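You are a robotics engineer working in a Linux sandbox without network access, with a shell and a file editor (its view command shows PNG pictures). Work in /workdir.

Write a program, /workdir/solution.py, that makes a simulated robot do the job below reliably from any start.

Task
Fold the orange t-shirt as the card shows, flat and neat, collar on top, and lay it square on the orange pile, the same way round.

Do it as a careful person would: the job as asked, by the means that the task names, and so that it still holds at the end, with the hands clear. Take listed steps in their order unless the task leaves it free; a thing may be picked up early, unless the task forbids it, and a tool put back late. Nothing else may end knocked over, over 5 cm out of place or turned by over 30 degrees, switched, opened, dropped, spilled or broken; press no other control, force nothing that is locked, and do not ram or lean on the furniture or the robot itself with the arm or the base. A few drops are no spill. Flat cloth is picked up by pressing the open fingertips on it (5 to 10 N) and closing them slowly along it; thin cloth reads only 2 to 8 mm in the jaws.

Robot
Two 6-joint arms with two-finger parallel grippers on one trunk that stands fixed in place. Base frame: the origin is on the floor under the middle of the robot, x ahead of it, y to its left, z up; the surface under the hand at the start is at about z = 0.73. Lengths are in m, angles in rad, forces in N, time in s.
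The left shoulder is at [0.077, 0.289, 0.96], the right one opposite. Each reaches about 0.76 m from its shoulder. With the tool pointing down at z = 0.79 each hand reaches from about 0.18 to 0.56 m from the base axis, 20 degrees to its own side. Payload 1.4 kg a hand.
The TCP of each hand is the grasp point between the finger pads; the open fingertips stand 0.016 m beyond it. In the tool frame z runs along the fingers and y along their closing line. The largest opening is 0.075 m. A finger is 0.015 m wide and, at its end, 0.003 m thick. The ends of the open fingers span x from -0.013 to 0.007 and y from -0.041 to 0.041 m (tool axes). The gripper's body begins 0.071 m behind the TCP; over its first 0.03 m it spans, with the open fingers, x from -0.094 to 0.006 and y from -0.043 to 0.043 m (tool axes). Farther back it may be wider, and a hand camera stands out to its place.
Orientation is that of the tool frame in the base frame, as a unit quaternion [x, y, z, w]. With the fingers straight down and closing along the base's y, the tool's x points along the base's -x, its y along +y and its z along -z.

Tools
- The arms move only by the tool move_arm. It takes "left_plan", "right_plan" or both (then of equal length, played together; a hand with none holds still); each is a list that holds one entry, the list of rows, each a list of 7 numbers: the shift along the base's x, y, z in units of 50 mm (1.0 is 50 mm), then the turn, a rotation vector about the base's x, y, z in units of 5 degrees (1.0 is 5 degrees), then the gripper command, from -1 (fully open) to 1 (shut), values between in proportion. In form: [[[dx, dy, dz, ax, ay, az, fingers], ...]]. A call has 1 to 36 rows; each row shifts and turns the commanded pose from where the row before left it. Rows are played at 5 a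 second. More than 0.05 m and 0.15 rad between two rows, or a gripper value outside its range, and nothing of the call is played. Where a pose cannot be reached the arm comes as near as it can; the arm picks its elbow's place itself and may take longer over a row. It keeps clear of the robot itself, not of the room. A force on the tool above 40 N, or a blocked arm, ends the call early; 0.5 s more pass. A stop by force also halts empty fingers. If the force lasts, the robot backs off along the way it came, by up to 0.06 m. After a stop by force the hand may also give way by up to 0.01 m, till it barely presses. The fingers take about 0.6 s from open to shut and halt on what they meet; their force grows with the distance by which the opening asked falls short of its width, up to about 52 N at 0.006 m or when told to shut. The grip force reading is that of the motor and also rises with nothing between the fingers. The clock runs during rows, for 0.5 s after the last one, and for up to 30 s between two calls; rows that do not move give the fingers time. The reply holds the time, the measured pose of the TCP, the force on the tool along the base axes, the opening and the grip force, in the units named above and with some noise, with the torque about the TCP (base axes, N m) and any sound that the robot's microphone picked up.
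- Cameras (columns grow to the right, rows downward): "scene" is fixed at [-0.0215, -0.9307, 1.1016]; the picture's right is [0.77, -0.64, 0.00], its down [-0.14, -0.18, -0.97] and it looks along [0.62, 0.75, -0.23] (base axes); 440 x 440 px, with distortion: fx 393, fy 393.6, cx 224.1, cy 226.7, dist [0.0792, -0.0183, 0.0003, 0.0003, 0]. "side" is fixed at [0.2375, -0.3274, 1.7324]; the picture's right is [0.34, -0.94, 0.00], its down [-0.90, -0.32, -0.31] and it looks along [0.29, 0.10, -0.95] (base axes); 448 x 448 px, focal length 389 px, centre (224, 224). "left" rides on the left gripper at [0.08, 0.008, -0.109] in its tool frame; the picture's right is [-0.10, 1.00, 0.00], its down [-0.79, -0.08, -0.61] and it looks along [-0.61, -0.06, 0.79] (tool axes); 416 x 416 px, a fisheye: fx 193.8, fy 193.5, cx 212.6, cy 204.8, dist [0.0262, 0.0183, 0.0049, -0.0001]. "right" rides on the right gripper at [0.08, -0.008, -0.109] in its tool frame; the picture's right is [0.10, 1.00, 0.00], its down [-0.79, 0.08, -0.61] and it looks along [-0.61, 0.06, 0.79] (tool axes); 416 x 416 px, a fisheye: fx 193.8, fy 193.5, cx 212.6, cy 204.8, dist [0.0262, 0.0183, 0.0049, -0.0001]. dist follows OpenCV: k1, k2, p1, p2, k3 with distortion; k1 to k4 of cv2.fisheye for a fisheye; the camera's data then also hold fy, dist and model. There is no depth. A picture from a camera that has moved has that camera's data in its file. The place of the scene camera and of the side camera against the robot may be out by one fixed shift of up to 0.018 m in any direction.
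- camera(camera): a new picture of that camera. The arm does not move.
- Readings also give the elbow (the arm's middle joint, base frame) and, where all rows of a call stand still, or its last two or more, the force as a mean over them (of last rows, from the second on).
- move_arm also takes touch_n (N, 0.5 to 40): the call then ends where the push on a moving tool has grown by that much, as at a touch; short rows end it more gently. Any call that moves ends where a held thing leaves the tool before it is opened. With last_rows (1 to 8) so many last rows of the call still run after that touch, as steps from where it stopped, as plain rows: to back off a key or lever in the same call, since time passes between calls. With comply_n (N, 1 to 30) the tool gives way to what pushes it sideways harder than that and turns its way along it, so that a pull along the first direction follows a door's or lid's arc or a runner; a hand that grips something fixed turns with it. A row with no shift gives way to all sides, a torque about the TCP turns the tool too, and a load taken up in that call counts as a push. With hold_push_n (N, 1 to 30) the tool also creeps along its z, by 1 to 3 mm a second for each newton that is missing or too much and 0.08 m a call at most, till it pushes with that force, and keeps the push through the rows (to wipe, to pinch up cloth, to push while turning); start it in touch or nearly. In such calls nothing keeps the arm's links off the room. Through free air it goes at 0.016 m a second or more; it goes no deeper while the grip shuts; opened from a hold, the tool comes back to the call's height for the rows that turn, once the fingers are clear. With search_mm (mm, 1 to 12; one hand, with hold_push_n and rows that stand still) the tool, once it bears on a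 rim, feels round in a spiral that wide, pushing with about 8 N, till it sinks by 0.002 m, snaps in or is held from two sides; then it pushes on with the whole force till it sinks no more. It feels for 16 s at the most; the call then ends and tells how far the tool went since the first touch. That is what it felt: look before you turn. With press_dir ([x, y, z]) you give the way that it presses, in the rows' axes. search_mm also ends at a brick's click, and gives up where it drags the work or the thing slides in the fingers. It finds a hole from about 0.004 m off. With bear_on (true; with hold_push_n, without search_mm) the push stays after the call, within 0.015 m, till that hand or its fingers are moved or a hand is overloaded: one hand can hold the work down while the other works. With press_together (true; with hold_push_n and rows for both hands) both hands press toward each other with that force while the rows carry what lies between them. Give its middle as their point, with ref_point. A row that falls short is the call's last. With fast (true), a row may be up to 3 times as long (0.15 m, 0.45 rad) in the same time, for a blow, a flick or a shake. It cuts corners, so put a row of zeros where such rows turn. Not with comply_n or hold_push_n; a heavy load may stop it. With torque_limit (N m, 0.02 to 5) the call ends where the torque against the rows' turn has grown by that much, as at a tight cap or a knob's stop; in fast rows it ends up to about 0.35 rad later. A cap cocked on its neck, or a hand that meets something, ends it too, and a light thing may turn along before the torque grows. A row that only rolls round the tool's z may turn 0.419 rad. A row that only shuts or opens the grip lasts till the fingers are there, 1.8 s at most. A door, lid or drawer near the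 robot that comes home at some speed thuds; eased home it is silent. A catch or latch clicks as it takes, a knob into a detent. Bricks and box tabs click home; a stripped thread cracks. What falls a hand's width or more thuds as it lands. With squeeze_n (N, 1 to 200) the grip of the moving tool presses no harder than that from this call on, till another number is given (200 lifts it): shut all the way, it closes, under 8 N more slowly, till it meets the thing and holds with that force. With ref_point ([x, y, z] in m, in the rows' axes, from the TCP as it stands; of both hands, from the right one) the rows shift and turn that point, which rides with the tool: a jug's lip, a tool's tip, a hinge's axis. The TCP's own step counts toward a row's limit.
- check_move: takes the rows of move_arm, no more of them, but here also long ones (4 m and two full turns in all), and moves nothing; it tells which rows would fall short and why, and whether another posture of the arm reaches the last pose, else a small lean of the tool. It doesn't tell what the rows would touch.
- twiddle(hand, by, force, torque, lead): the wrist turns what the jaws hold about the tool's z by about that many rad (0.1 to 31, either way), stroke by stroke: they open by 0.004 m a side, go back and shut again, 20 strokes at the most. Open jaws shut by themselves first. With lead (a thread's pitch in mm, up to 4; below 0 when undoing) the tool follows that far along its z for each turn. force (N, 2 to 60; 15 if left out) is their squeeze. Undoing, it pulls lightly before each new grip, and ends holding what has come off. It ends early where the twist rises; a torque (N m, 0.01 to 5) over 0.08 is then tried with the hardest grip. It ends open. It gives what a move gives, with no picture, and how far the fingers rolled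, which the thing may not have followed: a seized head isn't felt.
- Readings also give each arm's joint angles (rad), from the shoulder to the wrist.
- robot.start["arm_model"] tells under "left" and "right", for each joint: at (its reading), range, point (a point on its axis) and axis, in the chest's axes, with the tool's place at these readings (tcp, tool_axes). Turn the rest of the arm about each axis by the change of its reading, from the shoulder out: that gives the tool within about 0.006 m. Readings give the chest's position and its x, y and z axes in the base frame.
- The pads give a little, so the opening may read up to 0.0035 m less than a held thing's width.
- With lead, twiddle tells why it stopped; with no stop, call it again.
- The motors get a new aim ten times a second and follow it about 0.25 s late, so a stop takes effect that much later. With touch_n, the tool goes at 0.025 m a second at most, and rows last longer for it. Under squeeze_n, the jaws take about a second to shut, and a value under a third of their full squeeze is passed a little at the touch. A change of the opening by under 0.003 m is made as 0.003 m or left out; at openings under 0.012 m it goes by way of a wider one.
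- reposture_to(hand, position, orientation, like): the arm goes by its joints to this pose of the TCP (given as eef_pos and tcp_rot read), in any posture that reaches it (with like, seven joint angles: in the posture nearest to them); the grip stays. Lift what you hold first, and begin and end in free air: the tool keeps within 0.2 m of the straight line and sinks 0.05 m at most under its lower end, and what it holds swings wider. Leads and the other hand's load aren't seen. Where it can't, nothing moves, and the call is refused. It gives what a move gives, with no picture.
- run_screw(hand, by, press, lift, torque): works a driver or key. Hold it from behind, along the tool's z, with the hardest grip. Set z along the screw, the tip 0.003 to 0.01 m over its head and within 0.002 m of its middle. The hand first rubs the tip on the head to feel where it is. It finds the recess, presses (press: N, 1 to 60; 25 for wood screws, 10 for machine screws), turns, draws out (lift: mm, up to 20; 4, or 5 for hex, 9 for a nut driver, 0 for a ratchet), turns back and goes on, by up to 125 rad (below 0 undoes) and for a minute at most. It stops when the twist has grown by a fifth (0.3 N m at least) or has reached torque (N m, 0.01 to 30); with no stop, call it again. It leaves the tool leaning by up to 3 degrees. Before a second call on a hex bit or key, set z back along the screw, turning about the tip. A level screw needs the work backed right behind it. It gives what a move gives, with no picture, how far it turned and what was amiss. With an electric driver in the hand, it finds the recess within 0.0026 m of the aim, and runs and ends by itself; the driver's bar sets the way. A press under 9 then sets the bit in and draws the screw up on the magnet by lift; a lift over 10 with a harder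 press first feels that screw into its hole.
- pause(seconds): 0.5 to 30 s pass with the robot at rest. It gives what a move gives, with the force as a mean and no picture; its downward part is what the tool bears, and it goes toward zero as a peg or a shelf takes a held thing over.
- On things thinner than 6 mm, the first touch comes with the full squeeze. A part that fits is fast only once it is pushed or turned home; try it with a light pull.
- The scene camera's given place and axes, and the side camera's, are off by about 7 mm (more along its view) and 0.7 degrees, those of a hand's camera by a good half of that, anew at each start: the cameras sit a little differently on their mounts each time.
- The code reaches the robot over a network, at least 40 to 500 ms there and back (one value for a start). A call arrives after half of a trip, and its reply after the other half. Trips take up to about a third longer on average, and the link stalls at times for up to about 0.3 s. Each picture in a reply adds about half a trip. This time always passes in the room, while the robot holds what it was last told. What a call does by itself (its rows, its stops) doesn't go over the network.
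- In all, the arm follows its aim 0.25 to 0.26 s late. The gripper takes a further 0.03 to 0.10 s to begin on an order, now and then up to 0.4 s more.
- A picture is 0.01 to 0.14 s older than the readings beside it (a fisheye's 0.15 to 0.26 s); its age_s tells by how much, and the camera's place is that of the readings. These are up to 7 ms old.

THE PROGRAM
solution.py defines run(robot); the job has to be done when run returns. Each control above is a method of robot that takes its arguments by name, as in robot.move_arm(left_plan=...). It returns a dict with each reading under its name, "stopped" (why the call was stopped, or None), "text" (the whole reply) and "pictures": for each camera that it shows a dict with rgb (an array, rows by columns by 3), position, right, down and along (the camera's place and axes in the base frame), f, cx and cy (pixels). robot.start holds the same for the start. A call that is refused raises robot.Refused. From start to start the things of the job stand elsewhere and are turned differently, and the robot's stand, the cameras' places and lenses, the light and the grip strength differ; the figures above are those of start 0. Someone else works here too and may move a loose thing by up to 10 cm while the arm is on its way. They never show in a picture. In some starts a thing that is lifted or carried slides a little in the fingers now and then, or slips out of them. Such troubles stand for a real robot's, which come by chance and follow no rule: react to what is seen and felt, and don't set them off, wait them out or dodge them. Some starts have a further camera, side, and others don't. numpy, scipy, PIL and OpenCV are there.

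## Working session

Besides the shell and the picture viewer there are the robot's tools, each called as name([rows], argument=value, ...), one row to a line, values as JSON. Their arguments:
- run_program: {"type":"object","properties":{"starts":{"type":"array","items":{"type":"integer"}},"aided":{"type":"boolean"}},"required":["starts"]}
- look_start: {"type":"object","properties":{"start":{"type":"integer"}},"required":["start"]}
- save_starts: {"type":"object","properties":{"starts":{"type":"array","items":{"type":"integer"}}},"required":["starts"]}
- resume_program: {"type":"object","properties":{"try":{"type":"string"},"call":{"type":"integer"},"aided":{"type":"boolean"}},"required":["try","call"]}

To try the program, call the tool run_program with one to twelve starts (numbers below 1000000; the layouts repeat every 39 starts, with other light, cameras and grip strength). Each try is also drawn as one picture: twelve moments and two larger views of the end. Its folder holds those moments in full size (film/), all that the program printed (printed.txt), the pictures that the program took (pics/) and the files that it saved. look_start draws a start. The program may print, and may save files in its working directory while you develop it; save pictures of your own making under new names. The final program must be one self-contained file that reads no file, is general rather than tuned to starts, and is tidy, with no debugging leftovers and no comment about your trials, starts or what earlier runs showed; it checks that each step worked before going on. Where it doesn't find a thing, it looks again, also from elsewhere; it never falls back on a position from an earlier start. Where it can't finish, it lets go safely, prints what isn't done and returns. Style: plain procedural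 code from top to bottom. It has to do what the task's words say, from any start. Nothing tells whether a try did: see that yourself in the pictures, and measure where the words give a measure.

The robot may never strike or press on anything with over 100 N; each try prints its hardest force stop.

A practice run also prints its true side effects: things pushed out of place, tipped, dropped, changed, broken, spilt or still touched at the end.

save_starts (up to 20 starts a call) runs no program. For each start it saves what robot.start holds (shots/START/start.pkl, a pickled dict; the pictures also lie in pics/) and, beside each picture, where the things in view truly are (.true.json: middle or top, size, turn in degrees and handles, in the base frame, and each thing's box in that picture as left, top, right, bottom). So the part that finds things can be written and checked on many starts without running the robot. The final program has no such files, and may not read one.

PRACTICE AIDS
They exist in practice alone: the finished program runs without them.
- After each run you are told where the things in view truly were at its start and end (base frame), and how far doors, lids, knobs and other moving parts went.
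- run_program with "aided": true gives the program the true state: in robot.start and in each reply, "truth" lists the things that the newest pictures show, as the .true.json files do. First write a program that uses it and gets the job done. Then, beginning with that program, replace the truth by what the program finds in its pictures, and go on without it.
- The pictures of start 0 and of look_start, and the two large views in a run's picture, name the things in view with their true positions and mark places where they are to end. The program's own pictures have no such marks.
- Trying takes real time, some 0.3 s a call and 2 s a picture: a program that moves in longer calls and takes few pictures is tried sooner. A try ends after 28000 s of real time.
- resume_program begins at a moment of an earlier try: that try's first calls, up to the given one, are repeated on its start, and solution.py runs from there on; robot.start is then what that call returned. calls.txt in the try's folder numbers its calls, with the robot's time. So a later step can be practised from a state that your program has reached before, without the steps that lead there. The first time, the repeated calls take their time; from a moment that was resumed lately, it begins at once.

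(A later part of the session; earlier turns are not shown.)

```bash
cd /workdir && ls && ls dev src && cat src/a_core.py
```

```text
dev
pics
runs
shots
solution.py
src
start0
dev:
build.sh
cam.py
dbg.py
e1.py
e2.py
e3.py
e4.py
e5.py
e6.py
e7.py
e_cal.py
fitcam.py
fitjoint.py
fitjoint2.py
ghost.py
harness.py
kin.py
lag.py
lib.py
mock.py
off.py
pilefit.py
reach4.py
refit.py
sh.sh
sheet.py
sysid.py
t_cal.py
t_cal2.py
tips.py
truths.py

src:
a_core.py
b_hands.py
"""Fold the orange t-shirt as the card shows and lay it on the orange pile."""
import re
from types import SimpleNamespace

import cv2
import numpy as np
from scipy.optimize import least_squares
from scipy.spatial.transform import Rotation as Rot

HANDS = ('left', 'right')
SIDE = {'left': 1, 'right': -1}
UP = np.array([0.0, 0.0, 1.0])
TABLE = 0.73
CLOTH = 0.003

# The arm: link lengths, and the wrist's centre and the fingertips in the tool frame.
SHOULDER_OUT, UPPER_ARM, FOREARM, WRIST_LINK, ELBOW_OFFSET = 0.02, 0.264, 0.2524, 0.074, 0.24
WRIST = np.array([-0.044, 0.0, -0.1666])
TIP = np.array([0.003, 0.0, 0.016])
OPEN_TIPS = np.array([[0.006, -0.0393, 0.016], [0.006, 0.0393, 0.016]])
BODY = np.array([[x, y, -0.075] for x in (-0.094, 0.006) for y in (-0.043, 0.043)])
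PLATE = 0.165, 0.89
WIDEST = 0.075
STIFFNESS = np.array([80, 80, 80, 20, 10, 10])
FRICTION = np.radians([0.3, 1.05, 0.85, 0.75, 0.5, 0.65])

# Half of the flat shirt's outline: along it from the middle of the hem, and across it.
HALF = [(0, 0.182), (0.296, 0.182), (0.282, 0.221), (0.383, 0.285), (0.451, 0.169),
        (0.489, 0.07), (0.5, 0.059), (0.489, 0.037)]
OUTLINE = np.array(HALF + [(0.484, 0)] + [(x, -y) for x, y in HALF[::-1]])

# An arm's error: six joint offsets, four joints' sag per N m, a shift, and its camera's mount.
ERROR_MEAN = np.r_[0, -0.032, 0.04, 0, 0, 0, 0.0012, -0.0036, 0.0128, 0.018, 0, 0, 0.0025, 0, 0, 0, 0, -0.002, 0]
ERROR_SPREAD = np.r_[0.015, 0.025, 0.025, 0.06, 0.03, 0.04, 0.002, 0.002, 0.005, 0.008, 0.004, 0.008, 0.005,
                     [0.004] * 3, [0.006] * 3]

S = SimpleNamespace()


class Failed(Exception):
    """A step did not work and cannot be made good."""


# ---------------------------------------------------------------- the arms

def unit(v):
    return np.asarray(v, float) / max(np.linalg.norm(v), 1e-9)


def turn(rotvec):
    return Rot.from_rotvec(rotvec).as_matrix()


def rotvec(matrix):
    return Rot.from_matrix(matrix).as_rotvec()


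def tool(yaw=0.0, tilt=0.0, toward=0.0):
    """Fingers down and closing along y, turned by yaw, then tilted to point toward a bearing (degrees)."""
    a = np.radians(toward)
    lean = turn(np.radians(tilt) * np.array([np.sin(a), -np.cos(a), 0]))
    return lean @ turn(np.radians(yaw) * UP) @ np.diag([-1.0, 1.0, -1.0])


def bearing(hand, point):
    """The direction from the arm's base to a point, in degrees."""
    d = np.asarray(point)[:2] - S.base[hand][:2]
    return np.degrees(np.arctan2(d[1], d[0]))


def chain(hand, p, R):
    """The joints' places and axes at a TCP pose, and the room left to the arm's limits (m)."""
    wrist = p + R @ WRIST
    out = unit((wrist - S.base[hand]) * [1, 1, 0])
    pitch = np.cross(UP, out)
    link = unit(R[:, 2] - (R[:, 2] @ pitch) * pitch)
    shoulder = S.base[hand] + SHOULDER_OUT * out
    fourth = wrist - WRIST_LINK * link
    d = fourth - shoulder
    span = np.linalg.norm(d)
    cosine = (UPPER_ARM ** 2 + span ** 2 - FOREARM ** 2) / (2 * UPPER_ARM * span)
    rise = np.arctan2(d[2], d @ out) + np.arccos(np.clip(cosine, -1, 1))
    elbow = shoulder + UPPER_ARM * (np.cos(rise) * out + np.sin(rise) * UP)
    fore = unit(fourth - elbow)
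    bend = np.arctan2(np.cross(fore, link) @ pitch, fore @ link) - ELBOW_OFFSET
    across = np.cross(pitch, link)
    roll = np.arccos(np.clip(R[:, 0] @ across, -1, 1))
    room = min(UPPER_ARM + FOREARM - span, 0.15 * (1.536 - abs(bend)), 0.15 * (2.059 - roll))
    points = np.array([S.base[hand], shoulder, elbow, fourth, wrist, wrist])
    return points, np.array([UP, pitch, pitch, pitch, across, R[:, 2]]), room


def joint_basis(hand, p, R):
    """How each joint's offset and sag shifts and turns the tool at this pose (6 x 10)."""
    points, axes, _ = chain(hand, p, R)
    twists = np.hstack([np.cross(axes, p - points), axes])
    centres = np.array([(points[1] + points[2]) / 2, (points[2] + points[3]) / 2, points[4],
                        p + R @ [-0.04, 0, -0.08]])
    weights = -9.81 * np.outer([1.3, 1.0, 0.85, 0.7], UP)
    loads = [np.cross(centres[j - 1:] - points[j], weights[j - 1:]).sum(0) @ axes[j] for j in range(1, 5)]
    return np.vstack([twists, twists[1:5] * np.array(loads)[:, None]]).T


def error_basis(hand, p, R):
    """The same, with shifts counted from the middle of the work, and a free shift (6 x 13)."""
    return np.hstack([joint_basis(hand, p, R) - S.middle[hand], np.eye(6, 3)])


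def true_pose(hand, p, R):
    """Where the fingertips really are when the TCP reads p, R."""
    e = error_basis(hand, p, R) @ S.error[hand][:13]
    R = turn(e[3:]) @ R
    return p + e[:3] + R @ TIP, R


def read_pose(hand, tip, R):
    """What the TCP has to read for the fingertips to be at tip, R."""
    p, Q = np.asarray(tip, float) - R @ TIP, R
    for _ in range(2):
        e = error_basis(hand, p, Q) @ S.error[hand][:13]
        p, Q = np.asarray(tip) - R @ TIP - e[:3], turn(-e[3:]) @ R
    return p, Q


def room(hand, tip, R):
    """What a pose leaves to the arm's limits and, for the hand's body, wrist and camera, to the table and the robot."""
    parts = tip + (np.vstack([BODY, WRIST, S.mount[hand][0]]) - TIP) @ R.T
    clear = np.minimum(parts[:, 2] - TABLE, np.maximum(parts[:, 0] - PLATE[0], parts[:, 2] - PLATE[1]))
    return min(chain(hand, *read_pose(hand, tip, R))[2], (clear - [0, 0, 0, 0, 0.04, 0.02]).min())


def reachable(hand, tip, R, axes=None):
    """The orientation nearest to R in which the fingertips reach a place with room to spare."""
    axes = [[np.cos(a), np.sin(a), 0] for a in np.radians(np.arange(0, 360, 30))] if axes is None else axes
    best = room(hand, tip, R), R
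    for angle in np.radians(np.arange(3, 76, 3)):
        if best[0] < 0.018:
            options = [turn(angle * np.asarray(axis)) @ R for axis in axes]
            best = max([best] + [(room(hand, tip, Q), Q) for Q in options], key=lambda option: option[0])
    return best[1]


def reading(hand):
    return np.array(S.now[hand + '_eef_pos']), Rot.from_quat(S.now[hand + '_tcp_rot']).as_matrix()


def where(hand):
    return true_pose(hand, *reading(hand))


def width(hand):
    return S.now[hand + '_grip_width']


def begin(robot):
    S.robot, S.now = robot, robot.start
    S.base, S.middle, S.mount, S.error, S.aim, S.opening, S.goal = ({} for _ in range(7))
    for hand in HANDS:
        model, picture = robot.start['arm_model'][hand], robot.start['pictures'][hand]
        S.base[hand] = np.array([*model['point'][0][:2], model['point'][1][2]]) + robot.start['chest position']
        S.middle[hand] = joint_basis(hand, np.array([0.35, 0.15 * SIDE[hand], 0.85]), tool())
        S.middle[hand][3:] = 0
        p, R = reading(hand)
        S.mount[hand] = R.T @ (picture['position'] - p), R.T @ camera_axes(picture)
        S.error[hand] = ERROR_MEAN * 0
        S.aim[hand] = p, R
        S.opening[hand] = WIDEST
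        S.goal[hand] = (*where(hand), WIDEST, 0.0)


def play(steps):
    """Send each hand's list of (TCP place, orientation, opening) as rows. One stop is passed over, a second is not."""
    todo, stops = list(zip(*steps.values())), 0
    while todo:
        rows, owners = {hand: [] for hand in steps}, []
        for index, poses in enumerate(todo):
            shifts = [np.r_[(p - S.aim[hand][0]) / 0.05, np.degrees(rotvec(R @ S.aim[hand][1].T)) / 5]
                      for hand, (p, R, _) in zip(steps, poses)]
            parts = 1 + int(max(max(np.linalg.norm(d[:3]) / 0.99, np.linalg.norm(d[3:]) / 1.7) for d in shifts))
            if len(owners) + parts > 36:
                break
            owners += [index] * parts
            for hand, shift, (p, R, opening) in zip(steps, shifts, poses):
                rows[hand] += [[*map(float, shift / parts), float(np.clip(1 - 2 * opening / WIDEST, -1, 1))]] * parts
                S.aim[hand], S.opening[hand] = (p, R), opening
        S.now = S.robot.move_arm(**{hand + '_plan': [rows[hand]] for hand in steps})
        trace(steps)
        for hand in steps:
            if S.now['stopped'] or hand + ' hand out of reach' in S.now['text']:
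                S.aim[hand] = reading(hand)
        stopped = re.search(r'stopped in row (\d+)', S.now['text'])
        if stopped and 'left the tool' not in S.now['text']:
            stops += 1
        if stops > 1:
            raise Failed('an arm was stopped: ' + S.now['stopped'])
        todo = todo[owners[min(int(stopped.group(1)), len(owners)) - 1] + 1 if stopped else owners[-1] + 1:]


def jacobian(hand, p, R):
    points, axes, _ = chain(hand, p, R)
    return np.hstack([np.cross(axes, p - points), axes]).T


def joint_change(hand, old, new):
    """The change of the joint angles between two TCP poses that lie close together."""
    twist = np.r_[new[0] - old[0], rotvec(new[1] @ old[1].T)]
    return np.linalg.lstsq(jacobian(hand, *old), twist, rcond=1e-3)[0]


def give(hand, p, R, push):
    """How far the joints give way when the fingertips push down with a force."""
    points, axes, _ = chain(hand, p, R)
    return -push * np.cross(axes, p + R @ TIP - points)[:, 2] / STIFFNESS


def move(paths, speed=0.22, rest=0):
    """Lead the fingertips through waypoints (place, orientation, opening, push); None keeps the last one's."""
    at, last, lead, bounds, steps = {}, {}, {}, {}, {}
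    for hand in paths:
        at[hand], last[hand], steps[hand] = (*where(hand), S.opening[hand], S.goal[hand][3]), reading(hand), []
        lead[hand] = joint_change(hand, last[hand], S.aim[hand]) - give(hand, *last[hand], S.goal[hand][3])
        bounds[hand] = np.clip(lead[hand], -1.6 * FRICTION, -FRICTION), np.clip(lead[hand], FRICTION, 1.6 * FRICTION)
    for waypoints in zip(*paths.values()):
        for hand, given in zip(paths, waypoints):
            tip, R, opening, push = (old if new is None else np.asarray(new, float)
                                     for old, new in zip(S.goal[hand], (*given, None, None, None)))
            S.goal[hand] = tip, reachable(hand, tip, R), opening, push
        spin = {hand: rotvec(S.goal[hand][1] @ at[hand][1].T) for hand in paths}
        count = int(np.ceil(max(max(np.linalg.norm(S.goal[hand][0] - at[hand][0]) / (0.2 * speed),
                                    np.linalg.norm(spin[hand]) / 0.13, abs(S.goal[hand][3] - at[hand][3]) / 4.1, 1)
                                for hand in paths)))
        for hand in paths:
            (p0, R0, w0, f0), (p1, _, w1, f1) = at[hand], S.goal[hand]
            for t in np.arange(1, count + 1) / count:
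                p, R = read_pose(hand, p0 + t * (p1 - p0), turn(t * spin[hand]) @ R0)
                lead[hand] = np.clip(lead[hand] + 2 * joint_change(hand, last[hand], (p, R)), *bounds[hand])
                ahead = jacobian(hand, p, R) @ (lead[hand] + give(hand, p, R, f0 + t * (f1 - f0)))
                steps[hand].append((p + ahead[:3], turn(ahead[3:]) @ R, float(w0 + t * (w1 - w0))))
                last[hand] = p, R
            at[hand] = S.goal[hand]
    for hand in paths:
        steps[hand] += steps[hand][-1:] * rest
    play(steps)


def settle(hands, tolerance=0.003, tries=2):
    """Work off what the soft joints leave between the fingertips and their goals."""
    for _ in range(tries):
        off = [hand for hand in hands if np.linalg.norm(where(hand)[0] - S.goal[hand][0]) > tolerance]
        if off:
            move({hand: [S.goal[hand]] for hand in off}, rest=1)


# ---------------------------------------------------------------- the cameras

def camera_axes(picture):
    return np.array([picture['right'], picture['down'], picture['along']]).T


def lens_angle(picture, t):
    k = picture['dist']
    return 1 + t ** 2 * (k[0] + t ** 2 * (k[1] + t ** 2 * (k[2] + t ** 2 * k[3])))


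def rays(picture, pixels):
    """Directions in the camera's frame through the pixels of a hand's fisheye."""
    d = (np.asarray(pixels, float) - [picture['cx'], picture['cy']]) / [picture['f'], picture['fy']]
    r = np.maximum(np.linalg.norm(d, axis=-1), 1e-9)
    t = r.copy()
    for _ in range(15):
        t = r / lens_angle(picture, t)
    return np.concatenate([d * (np.sin(t) / r)[..., None], np.cos(t)[..., None]], -1)


def pixels(picture, d):
    """Pixels of directions in the camera's frame."""
    r = np.maximum(np.hypot(d[..., 0], d[..., 1]), 1e-9)
    t = np.minimum(np.arctan2(r, d[..., 2]), 1.7)
    scale = (t * lens_angle(picture, t) / r)[..., None]
    return d[..., :2] * scale * [picture['f'], picture['fy']] + [picture['cx'], picture['cy']]


def orange(rgb):
    """How orange each pixel is: 0 for the table, 1 for cloth."""
    r, g, b = np.moveaxis(rgb.astype(np.float32), -1, 0)
    return np.clip(np.minimum.reduce([((r - b) / (r + 8) - 0.25) / 0.5, (r - 35) / 30, (r / (g + 1) - 1.0) / 0.3]), 0, 1)


def make_view(hand, picture):
    """A hand's picture with its cloth, what the robot hides of the table, and the cloth's rim."""
    rgb = picture['rgb']
    cloth = orange(rgb)
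    rows, columns = np.indices(cloth.shape)
    hidden = ((rgb.max(-1) < 75) & (cloth < 0.3)).astype(np.uint8)
    hidden = cv2.dilate(cv2.morphologyEx(hidden, cv2.MORPH_OPEN, np.ones((2, 2))), np.ones((7, 7))) > 0
    hidden |= np.hypot(columns - picture['cx'], rows - picture['cy']) > 1.11 * picture['f']
    hidden[:3] = hidden[-3:] = hidden[:, :3] = hidden[:, -3:] = True
    fine = (cv2.resize(cloth, None, fx=4, fy=4, interpolation=cv2.INTER_LINEAR) > 0.5).astype(np.uint8)
    contours = cv2.findContours(fine, cv2.RETR_EXTERNAL, cv2.CHAIN_APPROX_NONE)[0]
    rim = np.vstack([np.zeros((0, 2))] + [(c[::8, 0] + 0.5) / 4 for c in contours if cv2.contourArea(c) > 16 * 60])
    rim = rim[~hidden[rim[:, 1].astype(int), rim[:, 0].astype(int)]]
    R = camera_axes(picture) @ S.mount[hand][1].T
    R = Rot.from_matrix(R).as_matrix()
    p = picture['position'] - R @ S.mount[hand][0]
    return SimpleNamespace(hand=hand, picture=picture, cloth=cloth, hidden=hidden, rim=rays(picture, rim),
                           p=p, R=R, basis=error_basis(hand, p, R))


def take(*hands):
    return [make_view(hand, S.robot.camera(camera=hand)['pictures'][hand]) for hand in hands]


def mount(hand, error):
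    return S.mount[hand][0] + error[13:16], turn(error[16:19]) @ S.mount[hand][1]


def eye(view, error=None):
    """The true place and axes of the camera that took a view."""
    error = S.error[view.hand] if error is None else error
    e = view.basis @ error[:13]
    R = turn(e[3:]) @ view.R
    place, axes = mount(view.hand, error)
    return view.p + e[:3] + R @ place, R @ axes


def on_plane(place, directions, z):
    """Where rays meet a level plane, and how many radians of the view a metre there fills."""
    down = np.maximum(-directions[:, 2], 0.05)
    distance = (place[2] - z) / down
    return place[:2] + directions[:, :2] * distance[:, None], np.minimum(1, 1.5 * down) / distance


def rim_points(view, z=TABLE + CLOTH):
    place, axes = eye(view)
    return on_plane(place, view.rim @ axes.T, z)


def sample(view, image, points):
    """An image of the view looked up at points of the room (rows x columns x 3)."""
    place, axes = eye(view)
    uv = pixels(view.picture, (points - place) @ axes).astype(np.float32) - 0.5
    return cv2.remap(image, uv[..., 0], uv[..., 1], cv2.INTER_LINEAR, borderMode=cv2.BORDER_REPLICATE)


def plan_view(views, xy, z=TABLE + CLOTH):
    """For a grid of points on a level plane: how orange the views show them, and whether any shows them."""
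    points = np.concatenate([xy, np.full(xy.shape[:2] + (1,), z)], -1)
    total, weight = np.zeros(xy.shape[:2]), np.zeros(xy.shape[:2])
    for view in views:
        d = points - eye(view)[0]
        w = (1 - sample(view, view.hidden.astype(np.float32), points)) * (d[..., 2] / (d ** 2).sum(-1)) ** 4
        total += w * sample(view, view.cloth, points)
        weight += w
    return total / np.maximum(weight, 1e-9), weight > 1e-3


def grid(x0, x1, y0, y1, step):
    return np.stack(np.meshgrid(np.arange(x0, x1, step), np.arange(y0, y1, step), indexing='ij'), -1)


# ---------------------------------------------------------------- the flat shirt, and the arms' errors

def spin2(angle):
    return np.array([[np.cos(angle), -np.sin(angle)], [np.sin(angle), np.cos(angle)]])


def placed(frame, local):
    """Points of a frame (x, y, angle) on the table, in the base frame."""
    return np.asarray(local, float) @ spin2(frame[2]).T + frame[:2]


def local_to(frame, points):
    return (np.asarray(points, float) - frame[:2]) @ spin2(frame[2])


def outline_distance(outline, points):
    """Signed distance of points from an outline; below 0 inside."""
    edges = np.roll(outline, -1, 0) - outline
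    dx, dy = points[:, :1] - outline[:, 0], points[:, 1:] - outline[:, 1]
    t = np.clip((dx * edges[:, 0] + dy * edges[:, 1]) / (edges ** 2).sum(1), 0, 1)
    distance = np.sqrt(((dx - t * edges[:, 0]) ** 2 + (dy - t * edges[:, 1]) ** 2).min(1))
    crossed = ((dy < 0) != (dy < edges[:, 1])) & ((dx * edges[:, 1] - dy * edges[:, 0]) * edges[:, 1] < 0)
    return np.where(crossed.sum(1) % 2, -distance, distance)


def spot(views, outline, angles, z=TABLE + CLOTH, allowed=None):
    """The frame in which an outline best covers the orange in the views, and how well it does."""
    step, middle = 0.01, (outline.min(0) + outline.max(0)) / 2
    xy, patch = grid(-0.3, 1.2, -1.1, 1.0, step), grid(-0.4, 0.4001, -0.4, 0.4001, step)
    cloth, seen = plan_view(views, xy, z)
    evidence = np.where(seen, 2 * cloth - 1, 0).astype(np.float32)
    centres = xy[40:-40, 40:-40]
    best = (-np.inf, None)
    for angle in angles:
        d = outline_distance(outline, patch.reshape(-1, 2) @ spin2(angle) + middle).reshape(patch.shape[:2])
        template = np.where(d < 0, 1, np.where(d < 0.04, -1, 0)).astype(np.float32)
        score = cv2.matchTemplate(evidence, template, cv2.TM_CCORR) / np.abs(template).sum()
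        if allowed:
            score[~allowed(centres)] = -1
        i, j = np.unravel_index(score.argmax(), score.shape)
        if score[i, j] > best[0]:
            best = score[i, j], np.r_[centres[i, j] - spin2(angle) @ middle, angle]
    return best[1], best[0]


def rim_of(views, z):
    """The cloth's rim on a level plane as the views show it from fairly near."""
    points, fill = map(np.concatenate, zip(*[rim_points(view, z) for view in views]))
    return points[fill > 1.5]


def refine(points, outline, frame):
    """The frame in which an outline fits the rim points near it best."""
    for gate in (0.03, 0.015):
        near = points[np.abs(outline_distance(outline, local_to(frame, points))) < gate]
        if len(near) > 20:
            frame = least_squares(lambda f: outline_distance(outline, local_to(f, near)), frame,
                                  loss='cauchy', f_scale=gate / 5, x_scale=[1, 1, 4]).x
    return frame


def edge(points, a, b, gate=0.03):
    """The two ends of the straight edge that the rim shows near the line from a to b, or None."""
    a, b = np.asarray(a, float), np.asarray(b, float)
    along = unit(b - a)
    across = np.array([-along[1], along[0]])
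    t, d = (points - a) @ along / np.linalg.norm(b - a), (points - a) @ across
    near = (t > 0) & (t < 1) & (np.abs(d) < gate)
    if near.sum() < 8:
        return None
    t, d = t[near], d[near]
    ends = least_squares(lambda e: np.r_[e[0] + t * (e[1] - e[0]) - d, 0.2 * (e[1] - e[0])], [np.median(d)] * 2,
                         loss='cauchy', f_scale=0.003).x
    return np.array([a + ends[0] * across, b + ends[1] * across])


def find_fingertips(view):
    """The pixels of the two open fingertips in a view."""
    place, axes = S.mount[view.hand]
    found = []
    for u, v in np.round(pixels(view.picture, (OPEN_TIPS - place) @ axes)).astype(int):
        window = cv2.resize(view.picture['rgb'][v - 20:v + 20, u - 20:u + 20], None, fx=4, fy=4,
                            interpolation=cv2.INTER_CUBIC).max(-1).astype(float)
        dark = window < 0.5 * (np.percentile(window, 3) + np.percentile(window, 40))
        labels = cv2.connectedComponents(dark.astype(np.uint8))[1]
        rows, columns = np.nonzero(labels == np.bincount(np.r_[0, labels[-1][labels[-1] > 0]]).argmax())
        found.append(np.array([columns[rows <= rows.min() + 3].mean() + 0.5, rows.min()]) / 4 + [u - 20, v - 20])
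    return np.array(found)


def calibrate(views, frame):
    """Fit both arms' errors and the shirt's frame so that all views agree on its outline; return frame and misses."""
    tips = {hand: np.median([find_fingertips(v) for v in views if v.hand == hand], 0) for hand in HANDS}
    lens = {v.hand: v.picture for v in views}
    size = len(ERROR_MEAN)

    def errors(x):
        return dict(zip(HANDS, ERROR_MEAN + x[3:].reshape(2, size) * ERROR_SPREAD))

    def misses(x, rims):
        error, out = errors(x), []
        for view, rim in zip(views, rims):
            place, axes = eye(view, error[view.hand])
            points, fill = on_plane(place, rim @ axes.T, TABLE + CLOTH)
            out.append(np.array([outline_distance(OUTLINE, local_to(frame + 0.02 * x[:3], points)), np.minimum(0.3 * fill, 1.5)]))
        return out

    def residuals(x, rims, weights, scale):
        miss = np.hstack(misses(x, rims))[0] * weights
        out = [np.sign(miss) * np.sqrt(np.log1p((miss / scale) ** 2)) * scale / max(scale, 0.004), x[3:]]
        for hand, error in errors(x).items():
            place, axes = mount(hand, error)
            out.append((pixels(lens[hand], (OPEN_TIPS - place) @ axes) - tips[hand]).ravel() / 0.5)
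        return np.concatenate(out)

    x = np.zeros(3 + 2 * size)
    everything = [view.rim for view in views]
    for gate, scale, stride in ((0.09, 0.025, 6), (0.08, 0.015, 5), (0.04, 0.008, 4), (0.02, 0.004, 3), (0.012, 0.002, 2)):
        rims = [rim[(np.abs(miss) < gate) & (weight > 0.35)][::stride]
                for rim, (miss, weight) in zip(everything, misses(x, everything))]
        x = least_squares(residuals, x, args=(rims, np.hstack(misses(x, rims))[1], scale), max_nfev=10).x
    S.error = errors(x)
    left = [np.abs(miss * weight)[np.abs(miss) < 0.04] for miss, weight in misses(x, everything)]
    return frame + 0.02 * x[:3], np.array([np.median(m) if len(m) > 20 else np.nan for m in left])
```

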